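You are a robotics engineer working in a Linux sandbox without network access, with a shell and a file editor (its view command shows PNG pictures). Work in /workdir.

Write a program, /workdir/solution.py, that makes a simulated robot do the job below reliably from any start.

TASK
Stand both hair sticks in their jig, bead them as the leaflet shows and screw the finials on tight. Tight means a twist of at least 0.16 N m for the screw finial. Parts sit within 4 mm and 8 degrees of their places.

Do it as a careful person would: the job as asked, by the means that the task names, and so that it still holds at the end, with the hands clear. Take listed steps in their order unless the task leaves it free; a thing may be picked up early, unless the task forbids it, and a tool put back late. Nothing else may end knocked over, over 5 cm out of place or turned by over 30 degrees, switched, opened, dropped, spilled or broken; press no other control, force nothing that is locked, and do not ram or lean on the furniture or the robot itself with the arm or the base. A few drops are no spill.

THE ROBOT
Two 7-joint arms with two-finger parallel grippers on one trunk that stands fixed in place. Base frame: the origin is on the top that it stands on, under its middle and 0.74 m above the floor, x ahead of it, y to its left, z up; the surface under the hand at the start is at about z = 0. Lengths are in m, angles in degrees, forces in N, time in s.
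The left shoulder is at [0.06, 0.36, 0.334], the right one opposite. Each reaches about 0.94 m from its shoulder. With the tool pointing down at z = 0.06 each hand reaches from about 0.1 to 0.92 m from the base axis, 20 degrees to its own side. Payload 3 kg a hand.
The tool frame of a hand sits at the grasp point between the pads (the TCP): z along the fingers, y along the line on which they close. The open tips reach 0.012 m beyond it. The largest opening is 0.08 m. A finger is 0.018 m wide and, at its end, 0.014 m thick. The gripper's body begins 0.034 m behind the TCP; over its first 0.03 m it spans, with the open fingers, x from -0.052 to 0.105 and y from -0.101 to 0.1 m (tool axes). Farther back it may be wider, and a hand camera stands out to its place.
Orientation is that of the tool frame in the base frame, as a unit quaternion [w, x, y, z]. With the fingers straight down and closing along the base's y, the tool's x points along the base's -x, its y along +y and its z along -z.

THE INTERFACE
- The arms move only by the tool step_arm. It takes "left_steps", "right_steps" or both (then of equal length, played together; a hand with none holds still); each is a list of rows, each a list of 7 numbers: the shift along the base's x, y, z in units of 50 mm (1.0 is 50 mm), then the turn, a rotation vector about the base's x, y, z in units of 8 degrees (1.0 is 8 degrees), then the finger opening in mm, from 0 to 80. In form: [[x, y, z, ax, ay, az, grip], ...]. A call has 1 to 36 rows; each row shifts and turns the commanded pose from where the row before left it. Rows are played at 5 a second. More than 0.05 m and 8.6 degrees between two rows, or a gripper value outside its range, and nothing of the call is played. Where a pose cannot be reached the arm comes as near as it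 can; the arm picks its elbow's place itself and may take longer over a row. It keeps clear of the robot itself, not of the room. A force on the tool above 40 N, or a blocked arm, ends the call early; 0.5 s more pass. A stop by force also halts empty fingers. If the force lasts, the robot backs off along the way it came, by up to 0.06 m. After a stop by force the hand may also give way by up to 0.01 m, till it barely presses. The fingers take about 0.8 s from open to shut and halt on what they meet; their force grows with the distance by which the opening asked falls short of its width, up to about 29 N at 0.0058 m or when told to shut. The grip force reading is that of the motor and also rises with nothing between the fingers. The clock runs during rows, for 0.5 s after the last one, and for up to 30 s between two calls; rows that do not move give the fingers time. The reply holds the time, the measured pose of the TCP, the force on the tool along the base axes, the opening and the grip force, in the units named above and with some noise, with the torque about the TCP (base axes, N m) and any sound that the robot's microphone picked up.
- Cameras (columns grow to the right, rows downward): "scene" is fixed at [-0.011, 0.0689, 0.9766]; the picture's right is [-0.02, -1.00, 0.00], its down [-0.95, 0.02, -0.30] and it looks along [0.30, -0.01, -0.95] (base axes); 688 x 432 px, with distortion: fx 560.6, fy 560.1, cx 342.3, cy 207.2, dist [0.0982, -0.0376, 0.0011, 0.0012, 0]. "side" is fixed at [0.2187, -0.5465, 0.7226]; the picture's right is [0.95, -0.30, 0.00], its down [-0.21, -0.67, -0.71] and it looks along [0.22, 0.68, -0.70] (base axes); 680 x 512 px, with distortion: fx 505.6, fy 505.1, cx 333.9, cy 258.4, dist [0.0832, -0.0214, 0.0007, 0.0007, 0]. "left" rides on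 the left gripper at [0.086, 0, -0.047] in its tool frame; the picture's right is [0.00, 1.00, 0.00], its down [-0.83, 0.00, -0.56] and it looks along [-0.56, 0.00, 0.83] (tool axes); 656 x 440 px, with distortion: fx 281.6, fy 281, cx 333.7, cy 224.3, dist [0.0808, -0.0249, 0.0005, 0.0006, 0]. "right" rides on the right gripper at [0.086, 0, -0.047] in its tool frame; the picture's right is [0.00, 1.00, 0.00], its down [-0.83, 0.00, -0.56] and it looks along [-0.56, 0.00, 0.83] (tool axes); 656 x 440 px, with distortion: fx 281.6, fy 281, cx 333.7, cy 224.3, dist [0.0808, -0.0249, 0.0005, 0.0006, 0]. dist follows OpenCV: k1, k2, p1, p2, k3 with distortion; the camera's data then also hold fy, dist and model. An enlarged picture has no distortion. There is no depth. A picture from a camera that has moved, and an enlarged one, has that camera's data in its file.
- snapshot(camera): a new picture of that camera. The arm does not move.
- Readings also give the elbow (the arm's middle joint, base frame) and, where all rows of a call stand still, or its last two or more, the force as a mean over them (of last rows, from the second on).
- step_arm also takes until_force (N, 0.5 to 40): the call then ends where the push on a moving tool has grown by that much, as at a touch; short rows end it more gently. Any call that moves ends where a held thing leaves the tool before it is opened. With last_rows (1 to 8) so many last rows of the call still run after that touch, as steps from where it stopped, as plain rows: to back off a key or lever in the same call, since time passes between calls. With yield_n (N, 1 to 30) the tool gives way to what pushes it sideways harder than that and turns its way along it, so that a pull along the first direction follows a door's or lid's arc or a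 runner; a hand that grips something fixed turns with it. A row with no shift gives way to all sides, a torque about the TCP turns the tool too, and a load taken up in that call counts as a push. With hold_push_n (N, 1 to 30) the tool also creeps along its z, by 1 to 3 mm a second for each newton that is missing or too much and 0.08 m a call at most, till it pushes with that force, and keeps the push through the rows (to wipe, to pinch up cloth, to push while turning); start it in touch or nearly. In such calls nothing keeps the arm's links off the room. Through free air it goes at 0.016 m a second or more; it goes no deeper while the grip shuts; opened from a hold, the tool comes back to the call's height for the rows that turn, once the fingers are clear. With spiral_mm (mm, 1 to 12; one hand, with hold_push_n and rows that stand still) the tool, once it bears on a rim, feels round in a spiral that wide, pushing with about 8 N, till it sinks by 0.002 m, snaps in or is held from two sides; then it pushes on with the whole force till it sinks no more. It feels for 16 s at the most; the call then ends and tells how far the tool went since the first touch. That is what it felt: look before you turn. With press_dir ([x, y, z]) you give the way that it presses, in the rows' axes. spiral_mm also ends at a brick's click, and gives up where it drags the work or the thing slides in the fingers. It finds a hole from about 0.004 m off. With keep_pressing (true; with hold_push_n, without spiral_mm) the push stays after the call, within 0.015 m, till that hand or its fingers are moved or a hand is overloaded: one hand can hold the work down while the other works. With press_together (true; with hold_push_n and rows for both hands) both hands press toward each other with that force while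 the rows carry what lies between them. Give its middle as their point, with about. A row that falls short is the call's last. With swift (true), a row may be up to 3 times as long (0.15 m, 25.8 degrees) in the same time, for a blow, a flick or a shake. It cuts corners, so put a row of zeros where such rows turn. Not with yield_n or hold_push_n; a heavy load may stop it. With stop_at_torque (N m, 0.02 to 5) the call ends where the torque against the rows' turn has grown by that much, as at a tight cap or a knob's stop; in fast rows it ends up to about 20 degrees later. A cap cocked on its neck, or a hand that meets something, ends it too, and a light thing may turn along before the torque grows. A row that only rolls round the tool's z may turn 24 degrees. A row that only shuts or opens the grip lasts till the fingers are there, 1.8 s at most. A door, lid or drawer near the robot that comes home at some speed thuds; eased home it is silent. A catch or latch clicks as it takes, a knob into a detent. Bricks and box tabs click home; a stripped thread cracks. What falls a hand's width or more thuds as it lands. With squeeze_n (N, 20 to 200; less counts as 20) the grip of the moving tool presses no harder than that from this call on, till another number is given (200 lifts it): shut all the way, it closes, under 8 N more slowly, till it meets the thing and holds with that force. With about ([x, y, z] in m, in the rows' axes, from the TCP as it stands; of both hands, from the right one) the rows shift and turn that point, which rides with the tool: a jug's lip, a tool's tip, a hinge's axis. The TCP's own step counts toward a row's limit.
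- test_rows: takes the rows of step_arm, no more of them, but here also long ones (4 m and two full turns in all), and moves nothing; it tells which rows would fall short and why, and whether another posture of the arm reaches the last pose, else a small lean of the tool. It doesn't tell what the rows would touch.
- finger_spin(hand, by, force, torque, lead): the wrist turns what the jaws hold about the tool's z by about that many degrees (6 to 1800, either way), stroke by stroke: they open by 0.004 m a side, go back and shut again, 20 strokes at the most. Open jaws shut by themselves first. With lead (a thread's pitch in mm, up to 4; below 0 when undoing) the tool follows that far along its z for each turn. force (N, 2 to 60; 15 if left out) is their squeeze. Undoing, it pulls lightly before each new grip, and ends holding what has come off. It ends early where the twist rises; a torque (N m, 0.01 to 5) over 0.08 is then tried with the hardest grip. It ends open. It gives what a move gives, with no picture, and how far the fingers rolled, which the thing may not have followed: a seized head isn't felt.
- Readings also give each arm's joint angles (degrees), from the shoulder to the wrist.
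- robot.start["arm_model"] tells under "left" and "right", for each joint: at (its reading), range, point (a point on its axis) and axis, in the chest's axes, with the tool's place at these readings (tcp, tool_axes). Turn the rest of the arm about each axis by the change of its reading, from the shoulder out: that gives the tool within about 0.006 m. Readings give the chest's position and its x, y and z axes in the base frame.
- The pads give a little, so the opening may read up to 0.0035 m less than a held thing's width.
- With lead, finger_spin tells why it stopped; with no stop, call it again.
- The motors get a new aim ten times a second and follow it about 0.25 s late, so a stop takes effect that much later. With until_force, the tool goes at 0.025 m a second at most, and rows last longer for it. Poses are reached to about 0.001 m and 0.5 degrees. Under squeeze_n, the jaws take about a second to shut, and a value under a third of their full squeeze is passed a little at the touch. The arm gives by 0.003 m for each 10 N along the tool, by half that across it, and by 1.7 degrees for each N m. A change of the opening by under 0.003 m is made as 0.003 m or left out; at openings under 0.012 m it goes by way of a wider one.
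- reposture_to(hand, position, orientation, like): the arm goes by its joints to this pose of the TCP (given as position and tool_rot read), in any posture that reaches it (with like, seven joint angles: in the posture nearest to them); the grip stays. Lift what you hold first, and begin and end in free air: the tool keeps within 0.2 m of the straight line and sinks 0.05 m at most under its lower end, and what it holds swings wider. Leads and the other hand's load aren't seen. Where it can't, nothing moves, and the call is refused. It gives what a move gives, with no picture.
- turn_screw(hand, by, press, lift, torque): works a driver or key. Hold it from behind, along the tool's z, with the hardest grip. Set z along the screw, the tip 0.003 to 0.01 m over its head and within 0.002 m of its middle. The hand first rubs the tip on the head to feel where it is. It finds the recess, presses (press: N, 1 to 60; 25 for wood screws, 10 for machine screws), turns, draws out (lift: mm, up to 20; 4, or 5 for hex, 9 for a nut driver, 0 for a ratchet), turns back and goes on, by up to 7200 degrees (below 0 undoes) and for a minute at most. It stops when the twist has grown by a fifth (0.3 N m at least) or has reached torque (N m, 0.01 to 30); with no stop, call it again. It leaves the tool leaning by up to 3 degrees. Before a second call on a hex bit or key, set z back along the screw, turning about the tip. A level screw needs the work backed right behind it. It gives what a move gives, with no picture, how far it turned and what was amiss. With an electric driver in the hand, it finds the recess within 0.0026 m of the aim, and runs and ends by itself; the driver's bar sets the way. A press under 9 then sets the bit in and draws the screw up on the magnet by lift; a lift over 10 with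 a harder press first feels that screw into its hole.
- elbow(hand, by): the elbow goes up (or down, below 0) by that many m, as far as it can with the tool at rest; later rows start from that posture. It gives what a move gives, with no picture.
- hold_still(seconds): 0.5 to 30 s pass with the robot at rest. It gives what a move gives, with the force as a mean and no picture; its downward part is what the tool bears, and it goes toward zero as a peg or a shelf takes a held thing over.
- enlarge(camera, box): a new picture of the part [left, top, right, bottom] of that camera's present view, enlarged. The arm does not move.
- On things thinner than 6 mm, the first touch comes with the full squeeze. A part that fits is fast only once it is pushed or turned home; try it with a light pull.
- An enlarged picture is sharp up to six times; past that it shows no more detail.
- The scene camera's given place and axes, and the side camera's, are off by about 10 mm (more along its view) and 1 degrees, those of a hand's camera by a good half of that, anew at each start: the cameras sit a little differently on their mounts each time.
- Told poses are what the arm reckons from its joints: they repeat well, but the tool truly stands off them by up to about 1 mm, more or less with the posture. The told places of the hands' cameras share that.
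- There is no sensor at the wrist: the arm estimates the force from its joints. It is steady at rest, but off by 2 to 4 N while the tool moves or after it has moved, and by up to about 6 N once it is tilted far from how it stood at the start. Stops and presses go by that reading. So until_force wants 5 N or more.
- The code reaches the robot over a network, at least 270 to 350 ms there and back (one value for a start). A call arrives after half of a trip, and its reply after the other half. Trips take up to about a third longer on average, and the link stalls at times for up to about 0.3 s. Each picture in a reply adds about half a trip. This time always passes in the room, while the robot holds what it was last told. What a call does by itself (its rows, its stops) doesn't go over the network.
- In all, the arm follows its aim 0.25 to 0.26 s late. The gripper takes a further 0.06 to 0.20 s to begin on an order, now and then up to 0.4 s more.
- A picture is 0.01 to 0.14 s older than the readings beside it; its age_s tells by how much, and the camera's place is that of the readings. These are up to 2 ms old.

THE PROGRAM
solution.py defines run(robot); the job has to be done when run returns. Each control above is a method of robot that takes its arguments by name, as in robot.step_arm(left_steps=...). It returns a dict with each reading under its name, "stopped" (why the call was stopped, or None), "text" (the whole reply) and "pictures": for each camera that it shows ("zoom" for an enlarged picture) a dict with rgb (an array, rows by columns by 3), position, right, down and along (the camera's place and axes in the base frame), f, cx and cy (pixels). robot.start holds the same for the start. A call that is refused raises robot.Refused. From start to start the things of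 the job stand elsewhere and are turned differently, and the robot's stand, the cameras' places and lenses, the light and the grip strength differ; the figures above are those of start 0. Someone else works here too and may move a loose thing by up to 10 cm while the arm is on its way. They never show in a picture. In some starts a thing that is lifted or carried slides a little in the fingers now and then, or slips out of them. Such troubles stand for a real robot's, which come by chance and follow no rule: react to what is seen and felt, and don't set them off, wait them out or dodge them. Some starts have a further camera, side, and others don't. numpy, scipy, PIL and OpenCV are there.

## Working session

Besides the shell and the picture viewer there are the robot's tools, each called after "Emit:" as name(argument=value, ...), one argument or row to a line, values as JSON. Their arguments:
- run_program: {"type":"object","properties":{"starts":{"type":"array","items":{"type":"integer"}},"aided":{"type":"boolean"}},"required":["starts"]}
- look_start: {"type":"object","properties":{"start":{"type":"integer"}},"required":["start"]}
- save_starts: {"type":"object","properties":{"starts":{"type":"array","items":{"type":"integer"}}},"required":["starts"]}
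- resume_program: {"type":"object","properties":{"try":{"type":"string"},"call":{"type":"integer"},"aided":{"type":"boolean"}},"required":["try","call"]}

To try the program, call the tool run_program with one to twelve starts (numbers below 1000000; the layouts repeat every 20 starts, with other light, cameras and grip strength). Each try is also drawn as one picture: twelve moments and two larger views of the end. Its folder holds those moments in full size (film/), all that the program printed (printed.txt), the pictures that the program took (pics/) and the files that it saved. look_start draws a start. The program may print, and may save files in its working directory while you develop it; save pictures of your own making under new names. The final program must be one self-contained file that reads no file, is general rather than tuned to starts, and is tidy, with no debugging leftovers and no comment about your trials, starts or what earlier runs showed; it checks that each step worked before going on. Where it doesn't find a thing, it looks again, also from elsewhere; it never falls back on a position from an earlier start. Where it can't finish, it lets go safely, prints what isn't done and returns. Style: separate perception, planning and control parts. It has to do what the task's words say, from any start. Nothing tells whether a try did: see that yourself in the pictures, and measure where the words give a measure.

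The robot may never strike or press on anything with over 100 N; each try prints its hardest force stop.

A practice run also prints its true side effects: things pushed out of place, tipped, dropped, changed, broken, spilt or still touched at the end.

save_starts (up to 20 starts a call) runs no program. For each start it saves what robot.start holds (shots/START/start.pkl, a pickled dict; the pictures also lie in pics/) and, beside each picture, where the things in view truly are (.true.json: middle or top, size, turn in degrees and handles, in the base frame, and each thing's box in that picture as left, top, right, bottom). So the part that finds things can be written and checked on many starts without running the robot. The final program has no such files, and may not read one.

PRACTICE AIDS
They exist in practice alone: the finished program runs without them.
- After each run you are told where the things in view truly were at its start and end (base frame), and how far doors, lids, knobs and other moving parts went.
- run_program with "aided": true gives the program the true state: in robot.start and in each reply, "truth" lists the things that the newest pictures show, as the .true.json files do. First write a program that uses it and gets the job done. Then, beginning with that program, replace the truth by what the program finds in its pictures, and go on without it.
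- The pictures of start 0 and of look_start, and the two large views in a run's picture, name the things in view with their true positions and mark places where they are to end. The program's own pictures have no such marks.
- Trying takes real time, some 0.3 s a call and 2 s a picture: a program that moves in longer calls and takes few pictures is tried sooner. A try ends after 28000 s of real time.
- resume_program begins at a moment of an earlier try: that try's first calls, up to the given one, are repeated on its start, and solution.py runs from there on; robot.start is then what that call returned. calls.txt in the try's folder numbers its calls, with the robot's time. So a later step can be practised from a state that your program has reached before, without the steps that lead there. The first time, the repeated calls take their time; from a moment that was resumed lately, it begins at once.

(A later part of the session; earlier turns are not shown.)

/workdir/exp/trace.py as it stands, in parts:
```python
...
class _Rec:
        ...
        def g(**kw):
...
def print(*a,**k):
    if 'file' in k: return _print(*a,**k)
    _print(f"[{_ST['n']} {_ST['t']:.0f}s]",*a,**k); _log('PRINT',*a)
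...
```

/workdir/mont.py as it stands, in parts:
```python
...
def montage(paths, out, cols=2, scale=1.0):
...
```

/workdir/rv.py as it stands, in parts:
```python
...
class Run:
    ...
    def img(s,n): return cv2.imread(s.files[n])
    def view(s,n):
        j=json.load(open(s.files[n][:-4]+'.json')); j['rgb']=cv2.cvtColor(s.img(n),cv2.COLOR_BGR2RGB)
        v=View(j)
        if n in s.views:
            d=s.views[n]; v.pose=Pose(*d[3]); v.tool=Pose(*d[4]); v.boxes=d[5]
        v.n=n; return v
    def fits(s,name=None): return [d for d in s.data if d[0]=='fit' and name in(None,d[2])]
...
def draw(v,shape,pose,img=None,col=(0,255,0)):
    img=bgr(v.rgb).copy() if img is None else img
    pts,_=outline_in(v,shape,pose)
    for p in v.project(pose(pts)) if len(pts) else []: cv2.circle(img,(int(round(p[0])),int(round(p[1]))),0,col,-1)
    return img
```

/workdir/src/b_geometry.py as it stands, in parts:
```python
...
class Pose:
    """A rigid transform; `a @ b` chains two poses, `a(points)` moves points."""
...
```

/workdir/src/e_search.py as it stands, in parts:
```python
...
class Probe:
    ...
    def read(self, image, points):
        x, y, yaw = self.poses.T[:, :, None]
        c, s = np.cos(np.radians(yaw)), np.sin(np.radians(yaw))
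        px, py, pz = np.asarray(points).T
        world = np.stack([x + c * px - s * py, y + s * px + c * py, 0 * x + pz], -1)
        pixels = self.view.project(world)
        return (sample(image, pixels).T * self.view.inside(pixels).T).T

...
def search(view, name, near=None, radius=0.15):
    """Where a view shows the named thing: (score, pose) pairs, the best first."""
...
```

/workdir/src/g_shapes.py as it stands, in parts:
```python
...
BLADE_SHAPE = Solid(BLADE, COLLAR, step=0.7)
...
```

Emit:
run_program(
  starts=[61,64,66,72,76,62,65,70,77,73],
  aided=true,
)

```text
start 61: the program ran to its end; ended at 1267 s after 660 calls; force stops 0; side effects: none; picture: runs/026_start61/film.png
truly, at the start (base frame, m): hair stick middle [0.244, 0.275, 0.025], turned 1.0 degrees; spacer bead middle [0.164, -0.193, 0.024], turned -113.0 degrees; round bead middle [0.056, -0.201, 0.028], turned -113.0 degrees; barrel bead middle [0.14, -0.128, 0.028], turned -113.0 degrees; round bead middle [0.208, -0.212, 0.028], turned -113.0 degrees; spacer bead middle [0.1, -0.22, 0.024], turned -113.0 degrees; hair stick middle [0.294, 0.276, 0.025], turned 1.0 degrees; round bead middle [0.096, -0.109, 0.028], turned -113.0 degrees; barrel bead middle [0.145, -0.239, 0.028], turned -113.0 degrees; barrel bead middle [0.12, -0.174, 0.028], turned -113.0 degrees; round bead middle [0.228, -0.166, 0.028], turned -113.0 degrees; screw finial middle [0.076, -0.155, 0.03], turned 67.0 degrees; screw finial middle [0.189, -0.258, 0.03], turned 67.0 degrees; leaflet middle [0.537, 0.141, 0.133], turned -85.0 degrees; stick rest middle [0.268, 0.293, 0.011], turned -89.0 degrees
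truly, at the end (base frame, m): hair stick middle [0.235, -0.01, 0.102], turned -88.0 degrees; spacer bead middle [0.235, 0.07, 0.183], turned -99.0 degrees; round bead middle [0.235, 0.07, 0.14], turned 97.0 degrees; barrel bead middle [0.235, 0.07, 0.156], turned -83.0 degrees; round bead middle [0.235, 0.07, 0.171], turned -84.0 degrees; spacer bead middle [0.236, 0.07, 0.129], turned 171.0 degrees; hair stick middle [0.235, 0.07, 0.102], turned -87.0 degrees; round bead middle [0.235, -0.01, 0.132], turned -65.0 degrees; barrel bead middle [0.235, -0.01, 0.148], turned 175.0 degrees; barrel bead middle [0.235, -0.01, 0.164], turned -97.0 degrees; round bead middle [0.235, -0.01, 0.179], turned -127.0 degrees; screw finial middle [0.235, -0.01, 0.197], turned 96.0 degrees; screw finial middle [0.235, 0.07, 0.197], turned 64.0 degrees
[501 887s] Trouble at 'screw the right finial tight': the finial does not come tight
[547 987s] The right finial took a twist of 0.27 N m.
[657 1257s] The left finial took a twist of 0.24 N m.
[660 1267s] Both hair sticks are done.
real 2164s cpu 93s

start 64: the program ran to its end; ended at 1178 s after 596 calls; force stops 0; side effects: none; picture: runs/026_start64/film.png
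truly, at the start (base frame, m): hair stick middle [0.229, 0.286, 0.025], turned -19.0 degrees; spacer bead middle [0.228, -0.148, 0.024], turned -51.0 degrees; round bead middle [0.185, -0.247, 0.028], turned -51.0 degrees; barrel bead middle [0.159, -0.139, 0.028], turned -51.0 degrees; round bead middle [0.265, -0.117, 0.028], turned -51.0 degrees; spacer bead middle [0.222, -0.217, 0.024], turned -51.0 degrees; hair stick middle [0.276, 0.269, 0.025], turned -19.0 degrees; round bead middle [0.122, -0.169, 0.028], turned -51.0 degrees; barrel bead middle [0.259, -0.187, 0.028], turned -51.0 degrees; barrel bead middle [0.191, -0.178, 0.028], turned -51.0 degrees; round bead middle [0.234, -0.079, 0.028], turned -51.0 degrees; screw finial middle [0.153, -0.208, 0.03], turned 129.0 degrees; screw finial middle [0.297, -0.156, 0.03], turned 129.0 degrees; leaflet middle [0.558, -0.069, 0.133], turned -78.0 degrees; stick rest middle [0.258, 0.293, 0.011], turned -109.0 degrees
truly, at the end (base frame, m): hair stick middle [0.285, 0.07, 0.102], turned -92.0 degrees; spacer bead middle [0.285, 0.07, 0.129], turned -27.0 degrees; round bead middle [0.284, 0.07, 0.14], turned -117.0 degrees; barrel bead middle [0.284, -0.009, 0.164], turned -25.0 degrees; round bead middle [0.284, 0.07, 0.171], turned -25.0 degrees; spacer bead middle [0.284, 0.07, 0.183], turned 4.0 degrees; hair stick middle [0.285, -0.01, 0.102], turned -91.0 degrees; round bead middle [0.285, -0.01, 0.132], turned 5.0 degrees; barrel bead middle [0.284, -0.009, 0.148], turned -24.0 degrees; barrel bead middle [0.284, 0.07, 0.156], turned -27.0 degrees; round bead middle [0.284, -0.009, 0.179], turned -53.0 degrees; screw finial middle [0.285, -0.009, 0.197], turned -142.0 degrees; screw finial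 middle [0.285, 0.07, 0.197], turned 167.0 degrees
[398 720s] The right finial took a twist of 0.19 N m.
[528 1017s] Trouble at 'screw the left finial tight': the finial does not come tight
[593 1168s] The left finial took a twist of 0.21 N m.
[596 1178s] Both hair sticks are done.
real 2080s cpu 57s

start 66: the program ran to its end; ended at 1897 s after 929 calls; force stops 0; side effects: none; picture: runs/026_start66/film.png
truly, at the start (base frame, m): hair stick middle [0.186, 0.739, 0.025], turned 15.0 degrees; spacer bead middle [0.314, 0.246, 0.024], turned -75.0 degrees; round bead middle [0.234, 0.173, 0.028], turned -75.0 degrees; barrel bead middle [0.254, 0.282, 0.028], turned -75.0 degrees; round bead middle [0.36, 0.259, 0.028], turned -75.0 degrees; spacer bead middle [0.28, 0.186, 0.024], turned -75.0 degrees; hair stick middle [0.234, 0.751, 0.025], turned 15.0 degrees; round bead middle [0.208, 0.27, 0.028], turned -75.0 degrees; barrel bead middle [0.327, 0.198, 0.028], turned -75.0 degrees; barrel bead middle [0.267, 0.234, 0.028], turned -75.0 degrees; round bead middle [0.347, 0.307, 0.028], turned -75.0 degrees; screw finial middle [0.221, 0.222, 0.03], turned 105.0 degrees; screw finial middle [0.373, 0.211, 0.03], turned 105.0 degrees; snap pearl middle [0.397, 0.0, 0.027], turned 90.0 degrees; leaflet middle [0.572, 0.434, 0.133], turned -103.0 degrees; pearl board middle [0.397, -0.05, 0.012], turned -90.0 degrees
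truly, at the end (base frame, m): hair stick middle [0.286, 0.519, 0.102], turned -90.0 degrees; spacer bead middle [0.286, 0.517, 0.183], turned -73.0 degrees; round bead middle [0.286, 0.519, 0.14], turned 10.0 degrees; barrel bead middle [0.286, 0.441, 0.164], turned -53.0 degrees; round bead middle [0.285, 0.441, 0.132], turned -128.0 degrees; spacer bead middle [0.286, 0.518, 0.129], turned -15.0 degrees; hair stick middle [0.285, 0.441, 0.102], turned -91.0 degrees; round bead middle [0.286, 0.518, 0.171], turned -5.0 degrees; barrel bead middle [0.285, 0.441, 0.148], turned -90.0 degrees; barrel bead middle [0.286, 0.518, 0.156], turned -13.0 degrees; round bead middle [0.285, 0.441, 0.179], turned 117.0 degrees; screw finial middle [0.286, 0.517, 0.197], turned 130.0 degrees; screw finial middle [0.285, 0.441, 0.197], turned 119.0 degrees
[210 359s] Trouble at 'thread a teal round bead on the left stick': cannot make out the teal round bead and the rod's tip
[259 444s] Trouble at 'thread a teal round bead on the left stick': cannot make out the teal round bead and the rod's tip
[308 531s] Trouble at 'thread a teal round bead on the left stick': cannot make out the teal round bead and the rod's tip
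[348 609s] Trouble at 'thread a teal round bead on the left stick': the teal round bead is no longer where it was
[534 989s] Trouble at 'start a finial on the right stick': cannot make out the gold finial and the rod's tip
[725 1438s] Trouble at 'screw the right finial tight': the finial does not come tight
[782 1564s] The right finial took a twist of 0.22 N m.
[927 1890s] The left finial took a twist of 0.35 N m.
[929 1897s] Both hair sticks are done.
real 3072s cpu 251s

start 72: the program ran to its end; ended at 1047 s after 543 calls; force stops 0; side effects: none; picture: runs/026_start72/film.png
truly, at the start (base frame, m): hair stick middle [0.133, 0.677, 0.025], turned 21.0 degrees; spacer bead middle [0.303, 0.275, 0.024], turned -101.0 degrees; round bead middle [0.2, 0.244, 0.028], turned -101.0 degrees; barrel bead middle [0.265, 0.333, 0.028], turned -101.0 degrees; round bead middle [0.351, 0.266, 0.028], turned -101.0 degrees; spacer bead middle [0.247, 0.235, 0.024], turned -101.0 degrees; hair stick middle [0.18, 0.695, 0.025], turned 21.0 degrees; round bead middle [0.218, 0.342, 0.028], turned -101.0 degrees; barrel bead middle [0.294, 0.226, 0.028], turned -101.0 degrees; barrel bead middle [0.256, 0.284, 0.028], turned -101.0 degrees; round bead middle [0.36, 0.315, 0.028], turned -101.0 degrees; screw finial middle [0.209, 0.293, 0.03], turned 79.0 degrees; screw finial middle [0.341, 0.217, 0.03], turned 79.0 degrees; snap pearl middle [0.397, 0.0, 0.027], turned 90.0 degrees; snap pearl middle [0.397, -0.05, 0.027], turned 90.0 degrees; snap pearl middle [0.397, -0.1, 0.027], turned 90.0 degrees
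truly, at the end (base frame, m): hair stick middle [0.285, 0.52, 0.102], turned -90.0 degrees; spacer bead middle [0.303, 0.275, 0.024], turned -101.0 degrees; round bead middle [0.285, 0.52, 0.14], turned -42.0 degrees; barrel bead middle [0.285, 0.521, 0.156], turned 79.0 degrees; round bead middle [0.285, 0.44, 0.133], turned 24.0 degrees; spacer bead middle [0.285, 0.52, 0.129], turned -38.0 degrees; hair stick middle [0.285, 0.44, 0.102], turned -90.0 degrees; round bead middle [0.418, 0.64, 0.008], turned -104.0 degrees; barrel bead middle [0.285, 0.439, 0.148], turned -130.0 degrees; barrel bead middle [0.285, 0.439, 0.164], turned 140.0 degrees; round bead middle [0.285, 0.439, 0.18], turned -130.0 degrees; screw finial middle [0.209, 0.293, 0.03], turned 79.0 degrees; screw finial middle [0.341, 0.217, 0.03], turned 79.0 degrees
[289 503s] Trouble at 'thread a red round bead on the left stick': the left arm finds no way there
[306 555s] Trouble at 'thread a red round bead on the left stick': the left arm cannot reach there
[323 600s] Trouble at 'thread a red round bead on the left stick': the left arm cannot reach there
[340 644s] Trouble at 'thread a red round bead on the left stick': the left arm finds no way there
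[366 717s] Trouble at 'thread a red round bead on the left stick': the left arm finds no way there
[367 734s] Trouble at clearing the hands: the left hand did not get there: it fell short
[367 734s] Trouble at clearing the hands: the left arm finds no way there
[479 944s] Trouble at 'thread a red round bead on the left stick': cannot find a red round bead
[528 1028s] Trouble at 'thread a red round bead on the left stick': cannot make out the red round bead and the rod's tip
[538 1047s] Not done: thread a red round bead on the left stick; thread a gold spacer bead on the left stick; start a finial on the right stick; screw the right finial tight; start a finial on the left stick; screw the left finial tight
real 1652s cpu 230s

start 76: the program ran to its end; ended at 1328 s after 682 calls; force stops 0; side effects: none; picture: runs/026_start76/film.png
truly, at the start (base frame, m): hair stick middle [0.267, 0.213, 0.025], turned 18.0 degrees; spacer bead middle [0.358, -0.182, 0.024], turned -76.0 degrees; round bead middle [0.277, -0.253, 0.028], turned -76.0 degrees; barrel bead middle [0.3, -0.145, 0.028], turned -76.0 degrees; round bead middle [0.405, -0.171, 0.028], turned -76.0 degrees; spacer bead middle [0.323, -0.242, 0.024], turned -76.0 degrees; hair stick middle [0.315, 0.229, 0.025], turned 18.0 degrees; round bead middle [0.253, -0.156, 0.028], turned -76.0 degrees; barrel bead middle [0.37, -0.231, 0.028], turned -76.0 degrees; barrel bead middle [0.311, -0.194, 0.028], turned -76.0 degrees; round bead middle [0.393, -0.123, 0.028], turned -76.0 degrees; screw finial middle [0.265, -0.205, 0.03], turned 104.0 degrees; screw finial middle [0.417, -0.22, 0.03], turned 104.0 degrees; leaflet middle [0.558, 0.072, 0.133], turned -90.0 degrees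; stick rest middle [0.286, 0.237, 0.011], turned -72.0 degrees; bead board middle [0.335, -0.188, 0.013], turned -76.0 degrees
truly, at the end (base frame, m): hair stick middle [0.235, -0.01, 0.102], turned -94.0 degrees; spacer bead middle [0.235, 0.07, 0.129], turned -83.0 degrees; round bead middle [0.235, 0.07, 0.14], turned -80.0 degrees; barrel bead middle [0.235, -0.01, 0.164], turned -79.0 degrees; round bead middle [0.235, 0.07, 0.171], turned -81.0 degrees; spacer bead middle [0.235, 0.07, 0.183], turned -81.0 degrees; hair stick middle [0.235, 0.07, 0.102], turned -93.0 degrees; round bead middle [0.235, -0.01, 0.132], turned -75.0 degrees; barrel bead middle [0.235, -0.01, 0.148], turned -75.0 degrees; barrel bead middle [0.235, 0.07, 0.156], turned -54.0 degrees; round bead middle [0.235, -0.01, 0.179], turned -108.0 degrees; screw finial middle [0.235, -0.01, 0.197], turned 10.0 degrees; screw finial middle [0.235, 0.07, 0.197], turned 18.0 degrees
[69 99s] Trouble at 'stand the right stick': cannot make out the stick over its slot
[149 244s] Trouble at 'stand the left stick': the stick is no longer where it lay
[502 904s] The right finial took a twist of 0.25 N m.
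[638 1226s] Trouble at 'screw the left finial tight': the finial does not come tight
[679 1318s] The left finial took a twist of 0.22 N m.
[682 1328s] Both hair sticks are done.
real 2224s cpu 74s

start 62: the program ran to its end; ended at 941 s after 504 calls; force stops 0; side effects: none; picture: runs/026_start62/film.png
truly, at the start (base frame, m): hair stick middle [0.333, 0.215, 0.025], turned 23.0 degrees; spacer bead middle [0.389, -0.231, 0.024], turned -95.0 degrees; round bead middle [0.289, -0.273, 0.028], turned -95.0 degrees; barrel bead middle [0.345, -0.177, 0.028], turned -95.0 degrees; round bead middle [0.437, -0.235, 0.028], turned -95.0 degrees; spacer bead middle [0.337, -0.277, 0.024], turned -95.0 degrees; hair stick middle [0.379, 0.234, 0.025], turned 23.0 degrees; round bead middle [0.297, -0.173, 0.028], turned -95.0 degrees; barrel bead middle [0.385, -0.281, 0.028], turned -95.0 degrees; barrel bead middle [0.341, -0.227, 0.028], turned -95.0 degrees; round bead middle [0.441, -0.185, 0.028], turned -95.0 degrees; screw finial middle [0.293, -0.223, 0.03], turned 85.0 degrees; screw finial middle [0.432, -0.285, 0.03], turned 85.0 degrees; leaflet middle [0.617, -0.049, 0.133], turned -89.0 degrees; bead board middle [0.365, -0.229, 0.013], turned -95.0 degrees; snap pearl middle [0.397, -0.5, 0.027], turned 90.0 degrees
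truly, at the end (base frame, m): hair stick middle [0.285, 0.02, 0.102], turned -92.0 degrees; spacer bead middle [0.286, 0.02, 0.183], turned -40.0 degrees; round bead middle [0.286, 0.02, 0.14], turned -104.0 degrees; barrel bead middle [0.286, 0.02, 0.156], turned -96.0 degrees; round bead middle [0.286, 0.02, 0.171], turned -97.0 degrees; spacer bead middle [0.286, 0.02, 0.129], turned -66.0 degrees; hair stick middle [0.286, -0.058, 0.102], turned -90.0 degrees; round bead middle [0.287, -0.057, 0.132], turned -71.0 degrees; barrel bead middle [0.288, -0.057, 0.148], turned -96.0 degrees; barrel bead middle [0.288, -0.056, 0.164], turned -119.0 degrees; round bead middle [0.288, -0.056, 0.179], turned -97.0 degrees; screw finial middle [0.285, 0.02, 0.197], turned 18.0 degrees; screw finial middle [0.288, -0.056, 0.197], turned 73.0 degrees
[133 215s] Trouble at 'thread a gold spacer bead on the left stick': the left hand is empty
[418 732s] The right finial took a twist of 0.22 N m.
[501 934s] The left finial took a twist of 0.22 N m.
[504 941s] Both hair sticks are done.
real 1558s cpu 57s

start 65: the program ran to its end; ended at 991 s after 509 calls; force stops 0; side effects: none; picture: runs/026_start65/film.png
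truly, at the start (base frame, m): hair stick middle [0.103, 0.145, 0.025], turned 3.0 degrees; spacer bead middle [0.296, -0.168, 0.024], turned -80.0 degrees; round bead middle [0.21, -0.235, 0.028], turned -80.0 degrees; barrel bead middle [0.239, -0.128, 0.028], turned -80.0 degrees; round bead middle [0.343, -0.159, 0.028], turned -80.0 degrees; spacer bead middle [0.257, -0.226, 0.024], turned -80.0 degrees; hair stick middle [0.153, 0.148, 0.025], turned 3.0 degrees; round bead middle [0.192, -0.136, 0.028], turned -80.0 degrees; barrel bead middle [0.305, -0.217, 0.028], turned -80.0 degrees; barrel bead middle [0.248, -0.177, 0.028], turned -80.0 degrees; round bead middle [0.334, -0.11, 0.028], turned -80.0 degrees; screw finial middle [0.201, -0.185, 0.03], turned 100.0 degrees; screw finial middle [0.352, -0.208, 0.03], turned 100.0 degrees; leaflet middle [0.471, 0.162, 0.133], turned -83.0 degrees; snap pearl middle [0.347, -0.45, 0.027], turned 90.0 degrees; snap pearl middle [0.347, -0.5, 0.027], turned 90.0 degrees
truly, at the end (base frame, m): hair stick middle [0.235, 0.07, 0.102], turned -94.0 degrees; spacer bead middle [0.235, 0.07, 0.183], turned -86.0 degrees; round bead middle [0.235, 0.07, 0.14], turned -57.0 degrees; barrel bead middle [0.235, 0.07, 0.156], turned -56.0 degrees; round bead middle [0.236, -0.009, 0.132], turned -87.0 degrees; spacer bead middle [0.235, 0.07, 0.129], turned -55.0 degrees; hair stick middle [0.235, -0.01, 0.102], turned -92.0 degrees; round bead middle [0.235, 0.07, 0.171], turned -56.0 degrees; barrel bead middle [0.236, -0.009, 0.148], turned -83.0 degrees; barrel bead middle [0.235, -0.009, 0.164], turned -55.0 degrees; round bead middle [0.235, -0.009, 0.179], turned -86.0 degrees; screw finial middle [0.235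, 0.07, 0.197], turned -25.0 degrees; screw finial middle [0.235, -0.01, 0.197], turned 6.0 degrees
[421 772s] The right finial took a twist of 0.30 N m.
[506 981s] The left finial took a twist of 0.25 N m.
[509 991s] Both hair sticks are done.
real 1624s cpu 74s

start 70: the program ran to its end; ended at 942 s after 480 calls; force stops 0; side effects: none; picture: runs/026_start70/film.png
truly, at the start (base frame, m): hair stick middle [0.249, 0.265, 0.025], turned 17.0 degrees; spacer bead middle [0.263, -0.168, 0.024], turned -105.0 degrees; round bead middle [0.158, -0.191, 0.028], turned -105.0 degrees; barrel bead middle [0.23, -0.107, 0.028], turned -105.0 degrees; round bead middle [0.31, -0.18, 0.028], turned -105.0 degrees; spacer bead middle [0.204, -0.204, 0.024], turned -105.0 degrees; hair stick middle [0.297, 0.279, 0.025], turned 17.0 degrees; round bead middle [0.184, -0.095, 0.028], turned -105.0 degrees; barrel bead middle [0.25, -0.216, 0.028], turned -105.0 degrees; barrel bead middle [0.217, -0.155, 0.028], turned -105.0 degrees; round bead middle [0.323, -0.132, 0.028], turned -105.0 degrees; screw finial middle [0.171, -0.143, 0.03], turned 75.0 degrees; screw finial middle [0.297, -0.229, 0.03], turned 75.0 degrees; leaflet middle [0.553, 0.142, 0.133], turned -102.0 degrees
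truly, at the end (base frame, m): hair stick middle [0.285, 0.12, 0.102], turned -91.0 degrees; spacer bead middle [0.285, 0.12, 0.129], turned -79.0 degrees; round bead middle [0.285, 0.12, 0.14], turned -85.0 degrees; barrel bead middle [0.285, 0.12, 0.156], turned -82.0 degrees; round bead middle [0.285, 0.04, 0.132], turned -88.0 degrees; spacer bead middle [0.285, 0.12, 0.183], turned -52.0 degrees; hair stick middle [0.285, 0.04, 0.102], turned -93.0 degrees; round bead middle [0.285, 0.12, 0.171], turned -52.0 degrees; barrel bead middle [0.285, 0.04, 0.148], turned -56.0 degrees; barrel bead middle [0.285, 0.04, 0.164], turned -82.0 degrees; round bead middle [0.285, 0.04, 0.179], turned -80.0 degrees; screw finial middle [0.285, 0.12, 0.197], turned 68.0 degrees; screw finial middle [0.285, 0.04, 0.197], turned 100.0 degrees
[397 734s] The right finial took a twist of 0.25 N m.
[477 932s] The left finial took a twist of 0.23 N m.
[480 942s] Both hair sticks are done.
real 1580s cpu 45s

start 77: the program ran to its end; ended at 906 s after 474 calls; force stops 0; side effects: none; picture: runs/026_start77/film.png
truly, at the start (base frame, m): hair stick middle [0.194, 0.242, 0.025], turned -30.0 degrees; spacer bead middle [0.335, -0.166, 0.024], turned -93.0 degrees; round bead middle [0.237, -0.212, 0.028], turned -93.0 degrees; barrel bead middle [0.29, -0.114, 0.028], turned -93.0 degrees; round bead middle [0.383, -0.169, 0.028], turned -93.0 degrees; spacer bead middle [0.285, -0.214, 0.024], turned -93.0 degrees; hair stick middle [0.237, 0.216, 0.025], turned -30.0 degrees; round bead middle [0.242, -0.112, 0.028], turned -93.0 degrees; barrel bead middle [0.333, -0.216, 0.028], turned -93.0 degrees; barrel bead middle [0.287, -0.164,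 0.028], turned -93.0 degrees; round bead middle [0.386, -0.119, 0.028], turned -93.0 degrees; screw finial middle [0.24, -0.162, 0.03], turned 87.0 degrees; screw finial middle [0.381, -0.219, 0.03], turned 87.0 degrees; leaflet middle [0.557, -0.021, 0.133], turned -83.0 degrees; snap pearl middle [0.397, -0.4, 0.027], turned 90.0 degrees; bead board middle [0.311, -0.165, 0.013], turned -93.0 degrees
truly, at the end (base frame, m): hair stick middle [0.285, 0.04, 0.102], turned -92.0 degrees; spacer bead middle [0.286, 0.12, 0.183], turned -114.0 degrees; round bead middle [0.286, 0.12, 0.14], turned -63.0 degrees; barrel bead middle [0.286, 0.12, 0.156], turned -149.0 degrees; round bead middle [0.285, 0.04, 0.132], turned -93.0 degrees; spacer bead middle [0.286, 0.12, 0.129], turned -62.0 degrees; hair stick middle [0.285, 0.12, 0.102], turned -89.0 degrees; round bead middle [0.286, 0.121, 0.171], turned -128.0 degrees; barrel bead middle [0.285, 0.04, 0.148], turned -101.0 degrees; barrel bead middle [0.285, 0.04, 0.164], turned -108.0 degrees; round bead middle [0.285, 0.04, 0.179], turned -94.0 degrees; screw finial middle [0.286, 0.12, 0.197], turned 66.0 degrees; screw finial middle [0.285, 0.04, 0.197], turned -72.0 degrees
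[389 693s] The right finial took a twist of 0.22 N m.
[471 896s] The left finial took a twist of 0.23 N m.
[474 905s] Both hair sticks are done.
real 1523s cpu 44s

start 73: the program ran to its end; ended at 1282 s after 662 calls; force stops 0; side effects: none; picture: runs/026_start73/film.png
truly, at the start (base frame, m): hair stick middle [0.22, 0.291, 0.025], turned -2.0 degrees; spacer bead middle [0.215, -0.116, 0.024], turned -69.0 degrees; round bead middle [0.143, -0.196, 0.028], turned -69.0 degrees; barrel bead middle [0.152, -0.086, 0.028], turned -69.0 degrees; round bead middle [0.259, -0.099, 0.028], turned -69.0 degrees; spacer bead middle [0.187, -0.179, 0.024], turned -69.0 degrees; hair stick middle [0.27, 0.289, 0.025], turned -2.0 degrees; round bead middle [0.107, -0.103, 0.028], turned -69.0 degrees; barrel bead middle [0.232, -0.162, 0.028], turned -69.0 degrees; barrel bead middle [0.17, -0.133, 0.028], turned -69.0 degrees; round bead middle [0.242, -0.052, 0.028], turned -69.0 degrees; screw finial middle [0.125, -0.15, 0.03], turned 111.0 degrees; screw finial middle [0.277, -0.145, 0.03], turned 111.0 degrees; leaflet middle [0.563, 0.18, 0.133], turned -81.0 degrees; stick rest middle [0.246, 0.307, 0.011], turned -92.0 degrees
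truly, at the end (base frame, m): hair stick middle [0.285, 0.119, 0.102], turned -90.0 degrees; spacer bead middle [0.285, 0.118, 0.129], turned -74.0 degrees; round bead middle [0.285, 0.118, 0.14], turned -165.0 degrees; barrel bead middle [0.286, 0.04, 0.164], turned -15.0 degrees; round bead middle [0.284, 0.118, 0.171], turned -105.0 degrees; spacer bead middle [0.284, 0.117, 0.183], turned -16.0 degrees; hair stick middle [0.285, 0.04, 0.102], turned -94.0 degrees; round bead middle [0.285, 0.04, 0.132], turned -13.0 degrees; barrel bead middle [0.286, 0.039, 0.148], turned -42.0 degrees; barrel bead middle [0.284, 0.117, 0.156], turned -13.0 degrees; round bead middle [0.286, 0.039, 0.179], turned -82.0 degrees; screw finial middle [0.285, 0.04, 0.197], turned -129.0 degrees; screw finial middle [0.284, 0.116, 0.197], turned 67.0 degrees
[60 87s] Trouble at 'stand the right stick': cannot make out the stick over its slot
[119 196s] Trouble at 'stand the left stick': no hand can take a stick from where it lies
[161 276s] Trouble at 'stand the left stick': the left arm cannot reach there
[530 972s] The right finial took a twist of 0.22 N m.
[659 1272s] The left finial took a twist of 0.21 N m.
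[662 1281s] Both hair sticks are done.
real 2217s cpu 82s
```

```bash
cd /workdir && for s in 61 64 66 76 73 62 65 70 77; do echo "== $s"; python3 - $s <<'E'
import sys,re
out=''
for l in open(f'runs/026_start{sys.argv[1]}/trace.txt'):
    if '===== screw' in l or 'Trouble at \'screw' in l: out+='\n  '+('T! ' if 'Trouble' in l else 'S ')
    if 'to_tighten' in l: m=re.search(r'way (\w+) cost (\S+) n (\d+).* z \[(.*?)\]',l); out+=f'[{m[1]} span {30*(int(m[3])-3)} z {m[4].split()[-1]}] '
    if '] let_go' in l: out+='%d '%round(100*float(l.split()[-2]))
    if 'PRINT The' in l: out+='OK\n  start:'
print(out)
E
done
```

```text
== 61

  S [left span 240 z -1.] -2 4 8 2 1 1 0 3 1 -2 2 -7 0 1 1 -3 1 2 0 2 1 7 6 3 4 16 14 
  T! [left span 240 z -1.] 19 16 17 18 -4 27 -1 OK
  start:
  S [right span 240 z -1.] -1 2 1 4 3 3 0 3 22 21 6 14 14 11 24 2 OK
  start:
== 64

  S [left span 240 z -1.] 0 3 1 0 1 1 9 1 4 1 1 2 10 19 11 19 -1 OK
  start:
  S [right span 240 z -1.] 12 1 0 2 -3 2 2 2 1 1 6 1 1 2 2 2 2 3 2 0 -1 0 1 1 7 
  T! [right span 240 z -1.] 1 8 12 10 13 7 11 21 14 17 11 0 OK
  start:
== 66
10 9 -1 
  S [left span 90 z -0.94] 1 1 2 2 1 3 15 2 2 2 1 2 2 1 2 2 -2 1 1 3 2 8 1 3 2 1 2 1 2 2 2 
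  T! [left span 90 z -0.94] 7 17 21 14 10 12 18 6 22 0 OK
  start:1 
  S [left span 120 z -0.98] 1 1 1 1 1 2 0 2 1 0 -9 1 1 0 1 0 1 4 12 35 0 OK
  start:
== 76

  S [left span 240 z -1.] 1 2 2 1 1 0 1 1 19 21 16 15 25 1 OK
  start:
  S [right span 240 z -1.] 1 8 2 2 -9 1 -3 -2 2 1 2 1 1 1 1 2 1 2 1 1 1 2 -5 1 3 1 
  T! [right span 240 z -1.] 15 19 11 17 22 0 OK
  start:
== 73

  S [left span 240 z -1.] 0 1 -1 2 1 0 1 7 6 6 22 16 12 9 22 1 OK
  start:
  S [right span 240 z -1.] 2 4 3 2 12 10 2 1 1 -9 2 2 2 2 2 4 1 2 5 10 12 21 0 OK
  start:
== 62

  S [left span 240 z -1.] 1 1 1 2 2 2 2 3 21 20 7 22 0 OK
  start:
  S [left span 240 z -1.] 2 2 2 2 6 1 0 1 23 20 22 0 OK
  start:
== 65

  S [left span 240 z -1.] 1 -2 1 1 1 2 -1 2 32 30 -1 OK
  start:
  S [right span 240 z -1.] 1 0 -1 0 3 0 1 -4 22 13 25 0 OK
  start:
== 70

  S [left span 240 z -1.] 1 -2 2 5 2 2 1 2 0 3 17 17 14 9 25 3 OK
  start:
  S [right span 240 z -1.] 2 1 1 1 1 2 1 4 24 23 0 OK
  start:
== 77

  S [right span 240 z -1.] 0 2 3 3 3 0 0 3 17 21 10 11 22 1 OK
  start:
  S [right span 240 z -1.] 3 3 1 1 2 1 1 -1 28 23 0 OK
  start:
```

```bash
cd /workdir && python3 - <<'E'
import re,numpy as np
rows=[]
for s in (61,64,66,76,73,62,65,70,77):
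    L=open(f'runs/026_start{s}/trace.txt').read().split('\n')
    for i,l in enumerate(L):
        if '] let_go' in l:
            k=i-1
            while 'let_go/set_grip' in L[k]: k-=1
            def p(l):
                m=re.search(r'\[ *(\d+) +(\S+)\].*\((.*?)\) g(\S+) F \[(.*?)\] Mz (\S+) gf (\S+)',l); return int(m[1]),float(m[2]),np.array(m[3].split(),float),float(m[4]),np.array(eval(m[5])),float(m[6]),float(m[7])
            a,b=p(L[k]),p(L[i-1]); rows.append((s,a,b,i-1-k))
import pickle; pickle.dump(rows,open('tmp/lg.pkl','wb'))
for s,a,b,n in rows:
    if s in(64,66) and a[0]<(470 if s==64 else 700): print(s,a[0],n,'dt %.1f'%(b[1]-a[1]),'dp',np.round(b[2]-a[2],1),'g',a[3],'F',a[4],'dF',np.round(a[4]-b[4],1),'M',a[5],b[5],'d %.2f'%(a[5]-b[5]))
E
```

```text
64 326 1 dt 1.5 dp [-0.1 -0.1  0.8] g 17.9 F [-0.1 -1.1  1.4] dF [-0.3  0.3  0.2] M 0.06 0.06 d 0.00
64 330 1 dt 1.5 dp [0.  0.2 1. ] g 17.6 F [-1.9 -2.2  0.9] dF [-0.2  0.5 -0.2] M 0.09 0.06 d 0.03
64 334 1 dt 1.6 dp [ 0.   0.1 -0.1] g 17.9 F [-0.9 -0.1 -0.5] dF [0.1 0.  0. ] M 0.05 0.04 d 0.01
64 338 1 dt 1.5 dp [ 0.   0.  -0.1] g 17.6 F [ 0.8 -0.5 -0.2] dF [ 0.3  0.1 -0.1] M 0.07 0.07 d 0.00
64 342 1 dt 1.5 dp [-0.2  0.  -0.1] g 17.9 F [-1.5 -0.7  1.9] dF [0.4 0.  0.1] M -0.02 -0.03 d 0.01
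64 346 1 dt 1.5 dp [-0.1  0.  -0.1] g 17.9 F [-0.8 -0.7 -0.2] dF [ 0.4 -0.1  0.2] M 0.15 0.14 d 0.01
64 350 1 dt 1.4 dp [0.  0.  0.7] g 17.9 F [-0.8  0.1  1.1] dF [ 0.  -0.1 -0.1] M 0.09 0.0 d 0.09
64 354 1 dt 1.5 dp [0. 0. 0.] g 17.9 F [-1.9 -0.5  0.5] dF [0.3 0.1 0. ] M 0.12 0.11 d 0.01
64 358 1 dt 1.5 dp [ 0.2  0.1 -0.1] g 17.6 F [-2.3  0.1 -0.3] dF [ 0.  -0.4  0.2] M 0.07 0.03 d 0.04
64 362 1 dt 1.5 dp [ 0.   0.  -0.1] g 18.2 F [-0.6 -1.2  0.3] dF [0.1 0.  0.2] M 0.13 0.12 d 0.01
64 366 1 dt 1.4 dp [ 0.   0.  -0.1] g 17.9 F [-0.3 -0.7  0.4] dF [0.5 0.2 0. ] M 0.06 0.05 d 0.01
64 370 1 dt 1.4 dp [0. 0. 0.] g 17.6 F [-2.7 -2.  -0.1] dF [ 0.2 -0.1  0.2] M 0.1 0.08 d 0.02
64 374 1 dt 1.5 dp [ 0.   0.1 -0.1] g 18.2 F [-1.6 -1.3  0.2] dF [-0.1 -0.2  0.2] M 0.12 0.02 d 0.10
64 378 1 dt 1.5 dp [ 0.   0.1 -0.1] g 17.9 F [ 1.9 -1.1  1.4] dF [1.8 0.3 0.3] M 0.29 0.1 d 0.19
64 382 1 dt 1.5 dp [ 0.   0.  -0.1] g 17.9 F [-0.3 -1.4 -0.8] dF [0.  0.  0.3] M 0.18 0.07 d 0.11
64 386 1 dt 1.5 dp [ 0.   0.  -0.1] g 17.9 F [ 0.8 -1.4 -0.8] dF [0.1 0.2 0.3] M 0.36 0.17 d 0.19
64 391 1 dt 1.5 dp [0. 0. 0.] g 17.4 F [-1.1 -1.6  0.6] dF [-0.1  0.1  0. ] M 0.0 0.01 d -0.01
64 431 1 dt 1.4 dp [0.  0.1 0. ] g 17.9 F [-0.7 -0.3  1.2] dF [-0.7 -0.7  0.3] M 0.07 -0.05 d 0.12
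64 435 1 dt 1.4 dp [ 0.   0.  -0.1] g 17.9 F [-1.9 -0.5 -0.5] dF [ 0.  -0.1 -0.1] M -0.15 -0.16 d 0.01
64 439 1 dt 1.4 dp [ 0.   0.  -0.1] g 17.9 F [-1.   0.2  0.3] dF [0.2 0.  0.2] M -0.1 -0.1 d 0.00
64 443 1 dt 1.5 dp [ 0.   0.  -0.1] g 17.4 F [-0.8 -0.5  0.4] dF [ 0.  -0.1 -0.1] M -0.07 -0.09 d 0.02
64 447 1 dt 1.4 dp [ 0.   0.  -0.1] g 17.9 F [-1.4 -1.1  0.3] dF [-1.2  0.   0. ] M -0.04 -0.01 d -0.03
64 451 1 dt 1.4 dp [0. 0. 0.] g 17.9 F [-0.8  0.1  0.6] dF [-0.2  0.  -0.1] M -0.23 -0.25 d 0.02
64 455 1 dt 1.5 dp [0. 0. 0.] g 17.6 F [-0.4 -0.4  1.1] dF [0.  0.1 0.3] M -0.18 -0.2 d 0.02
64 459 1 dt 1.4 dp [ 0.   0.  -0.1] g 17.9 F [-1.4 -0.4  0.4] dF [0.2 0.  0. ] M -0.24 -0.26 d 0.02
64 463 1 dt 1.4 dp [0. 0. 0.] g 17.9 F [-1.2 -0.1  0.9] dF [0. 0. 0.] M -0.13 -0.14 d 0.01
64 467 1 dt 1.4 dp [0.1 0.  0. ] g 17.9 F [-1.3  0.4 -0.3] dF [ 0.   0.  -0.1] M -0.34 -0.35 d 0.01
66 579 1 dt 1.7 dp [-0.1  0.   0. ] g 18.0 F [-0.7 -1.4 -0.4] dF [-0.8 -0.8  1.2] M -0.11 -0.21 d 0.10
66 583 1 dt 1.5 dp [0.8 0.5 0. ] g 17.7 F [ 0.4  0.5 -0.8] dF [-0.2  0.5  0.5] M -0.05 -0.14 d 0.09
66 587 1 dt 1.4 dp [0.  0.1 0. ] g 17.7 F [-0.2 -1.3 -0.7] dF [ 0.2 -0.9  0. ] M -0.05 -0.04 d -0.01
66 604 1 dt 1.7 dp [0. 0. 0.] g 17.7 F [-0.2  0.4  0. ] dF [-0.3  0.2  0. ] M -0.06 -0.07 d 0.01
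66 608 1 dt 1.5 dp [0. 0. 0.] g 17.7 F [-0.2 -0.4  0.1] dF [-0.8  0.2  0.1] M 0.0 -0.01 d 0.01
66 612 1 dt 1.5 dp [0. 0. 0.] g 17.7 F [-1.8  0.  -1. ] dF [-0.9  0.1  0. ] M -0.11 -0.13 d 0.02
66 616 1 dt 1.5 dp [ 0.  -0.1  0. ] g 17.7 F [-2.1  0.2 -1.2] dF [-1.   0.2  0.1] M -0.17 -0.19 d 0.02
66 620 1 dt 1.4 dp [0.1 0.  0. ] g 18.0 F [ 0.2 -0.6 -0.5] dF [-0.9  0.1  0. ] M -0.06 -0.07 d 0.01
66 624 1 dt 1.5 dp [-0.1  0.  -0.1] g 18.0 F [ 0.2  0.5 -1. ] dF [-0.6  0.2  0.1] M -0.01 -0.04 d 0.03
66 628 1 dt 1.6 dp [ 0.  -0.1 -0.1] g 17.7 F [-1.7 -0.1 -1.6] dF [-0.7 -0.1  0.4] M 0.0 -0.15 d 0.15
66 632 1 dt 1.4 dp [0. 0. 0.] g 17.7 F [-0.5  0.3 -0.2] dF [-0.9  0.2  0.2] M -0.01 -0.03 d 0.02
66 636 1 dt 1.5 dp [0. 0. 0.] g 18.0 F [-0.1 -1.2 -1.3] dF [-0.4 -0.4  0.1] M 0.05 0.03 d 0.02
66 640 1 dt 1.5 dp [ 0.   0.  -0.1] g 18.0 F [-1.8  0.3 -0.1] dF [-0.7  0.4  0.2] M -0.07 -0.09 d 0.02
66 644 1 dt 1.4 dp [ 0.   0.  -0.1] g 17.7 F [ 0.1 -0.7 -0.3] dF [-0.2  0.2  0.2] M -0.05 -0.06 d 0.01
66 648 1 dt 1.4 dp [0. 0. 0.] g 18.4 F [-1.9 -0.3 -1. ] dF [-0.7  0.5  0.2] M -0.08 -0.1 d 0.02
66 652 1 dt 1.5 dp [0. 0. 0.] g 17.7 F [-2.  -1.  -0.2] dF [-0.6  0.4  0.1] M -0.04 -0.06 d 0.02
66 656 1 dt 1.4 dp [ 0.   0.  -0.1] g 18.0 F [-0.5  1.6  0. ] dF [-0.2  0.4  0.2] M -0.03 -0.04 d 0.01
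66 660 1 dt 1.5 dp [ 0.   0.  -0.1] g 18.0 F [-0.6  0.1  0.3] dF [-0.7  0.1  0.2] M -0.04 -0.06 d 0.02
66 664 1 dt 1.5 dp [0. 0. 0.] g 17.7 F [-0.4  0.7  0.8] dF [-0.4  0.5  0.2] M -0.09 -0.11 d 0.02
66 668 1 dt 1.5 dp [0.3 0.3 0. ] g 18.4 F [ 1.   0.3 -1.3] dF [-0.4  0.4  0.7] M -0.15 -0.13 d -0.02
66 672 1 dt 1.5 dp [0. 0. 0.] g 18.0 F [-0.6  1.2  1.1] dF [-0.5  0.6  0.3] M 0.01 0.0 d 0.01
66 676 1 dt 1.5 dp [ 0.   0.  -0.1] g 18.0 F [-0.2  0.9  0.3] dF [-0.6  0.4  0.2] M -0.11 -0.12 d 0.01
66 680 1 dt 1.4 dp [ 0.   0.  -0.1] g 18.0 F [-0.5  0.1  0.3] dF [-0.6  0.5  0.2] M 0.07 0.04 d 0.03
66 684 1 dt 1.5 dp [ 0.  -0.1  0. ] g 17.7 F [-0.7  0.   1.2] dF [-0.4  0.4  0.1] M 0.06 0.04 d 0.02
66 688 1 dt 1.4 dp [ 0.  -0.1  0. ] g 18.0 F [-0.2 -0.3 -0.3] dF [-0.1  0.6  0.1] M -0.08 -0.16 d 0.08
66 692 1 dt 1.4 dp [ 0.   0.  -0.1] g 17.7 F [-0.8  0.3  0.1] dF [-0.4  0.6  0.2] M -0.03 -0.04 d 0.01
66 696 1 dt 1.4 dp [0. 0. 0.] g 18.0 F [ 0.   0.7 -0.7] dF [-0.4  0.5  0.1] M 0.13 0.1 d 0.03
```

```bash
cd /workdir && grep -il "crack" runs/026*/trace.txt; grep -h -o "sound[^.]*" runs/026*/trace.txt | sort | uniq -c | head; for s in 66 72; do grep -B3 "Trouble.*rod's tip" runs/026_start$s/trace.txt | grep -v " \. " | cut -c1-200; done; for s in 76 73; do grep -B3 "Trouble.*over its slot" runs/026_start$s/trace.txt | cut -c1-200; done
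```

```text
[209  359.0] find_rod_tip [207, 209] sup 0.84 p (285.7 519.0 194.9) z [0. 0. 1.] yaw 0.0 0.2s
[210  359.0] find_held_part teal round bead [210] sup 0.00 p (-5.3 0.0 10.9) z [ 0.471 -0.    -0.882] yaw -180.0 0.2s
[210  359.0] PRINT Trouble at 'thread a teal round bead on the left stick': cannot make out the teal round bead and the rod's tip
--
[258  444.4] find_rod_tip [256, 258] sup 0.81 p (286.4 518.6 195.3) z [0. 0. 1.] yaw 0.0 0.3s
[259  444.4] find_held_part teal round bead [259] sup 0.00 p (-6.4 0.0 13.2) z [ 0.464  0.    -0.886] yaw -180.0 0.3s
[259  444.4] PRINT Trouble at 'thread a teal round bead on the left stick': cannot make out the teal round bead and the rod's tip
--
[307  531.3] find_rod_tip [305, 307] sup 0.86 p (286.0 519.0 195.9) z [0. 0. 1.] yaw 0.0 0.3s
[308  531.3] find_held_part teal round bead [308] sup 0.00 p (-6.4 -0.0 13.1) z [ 0.468  0.    -0.884] yaw -180.0 0.1s
[308  531.3] PRINT Trouble at 'thread a teal round bead on the left stick': cannot make out the teal round bead and the rod's tip
--
[533  989.4] find_rod_tip [531, 533] sup 0.07 p (278.8 440.6 195.3) z [0. 0. 1.] yaw 0.0 0.2s
[534  989.4] find_held_part gold finial [534] sup 0.45 p (-4.8 0.1 10.7) z [ 0.469  0.    -0.883] yaw -169.2 0.3s
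[534  989.4] PRINT Trouble at 'start a finial on the right stick': cannot make out the gold finial and the rod's tip
[527 1027.8] find_rod_tip [525, 527] sup 0.89 p (285.5 520.1 195.7) z [0. 0. 1.] yaw 0.0 0.2s
[528 1027.8] find_held_part red round bead [528] sup 0.00 p (-6.3 -0.0 12.9) z [ 0.458  0.    -0.889] yaw 180.0 0.2s
[528 1027.8] PRINT Trouble at 'thread a red round bead on the left stick': cannot make out the red round bead and the rod's tip
[ 67   98.8]  . r step aim_stick/look_twice (272.2 -243.3 204.6) g80.0 F [1.2, 0.7, -0.6] Mz 0.33 gf 0.0
[ 69   98.8] find_hanging_stick [65, 68, 66, 69] sup 0.44 p (235.0 -10.6 61.9) z [-0.003 -0.001  1.   ] yaw -89.7 0.5s
[ 69   98.8] find_slot [65, 68, 66, 69] sup 0.98 p (235.2 -11.5 65.3) z [-0. -0.  1.] yaw 90.1 0.1s
[ 69   98.8] PRINT Trouble at 'stand the right stick': cannot make out the stick over its slot
[ 58   87.4]  . l step aim_stick/look_twice (330.8 180.6 311.0) g80.0 F [-0.2, -0.5, 0.2] Mz 0.19 gf 0.1
[ 60   87.4] find_hanging_stick [56, 59, 57, 60] sup 0.45 p (278.3 39.8 91.4) z [0.043 0.006 0.999] yaw -90.1 0.5s
[ 60   87.4] find_slot [56, 59, 57, 60] sup 0.95 p (284.9 40.6 66.2) z [ 0. -0.  1.] yaw 89.9 0.1s
[ 60   87.4] PRINT Trouble at 'stand the right stick': cannot make out the stick over its slot
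```

```bash
cd /workdir && python3 - <<'E'
exec(open('rv.py').read())
ims=[]
def add(im): ims.append(cv2.resize(im,(440,300)))
r=Run('026_start66')
for n in (210,531,533,534): add(r.img(n))
r=Run('026_start72'); add(r.img(528))
for name,k in (('026_start76',69),('026_start73',60)):
    r=Run(name); d=[d for d in r.fits('find_hanging_stick') if d[1]==k][0]
    for n in d[3][::3]: add(draw(r.view(n),BLADE_SHAPE,Pose(*d[6])))
montage(ims,'tmp/m.png',3,1.0)
E
```

```text
(no output)
```

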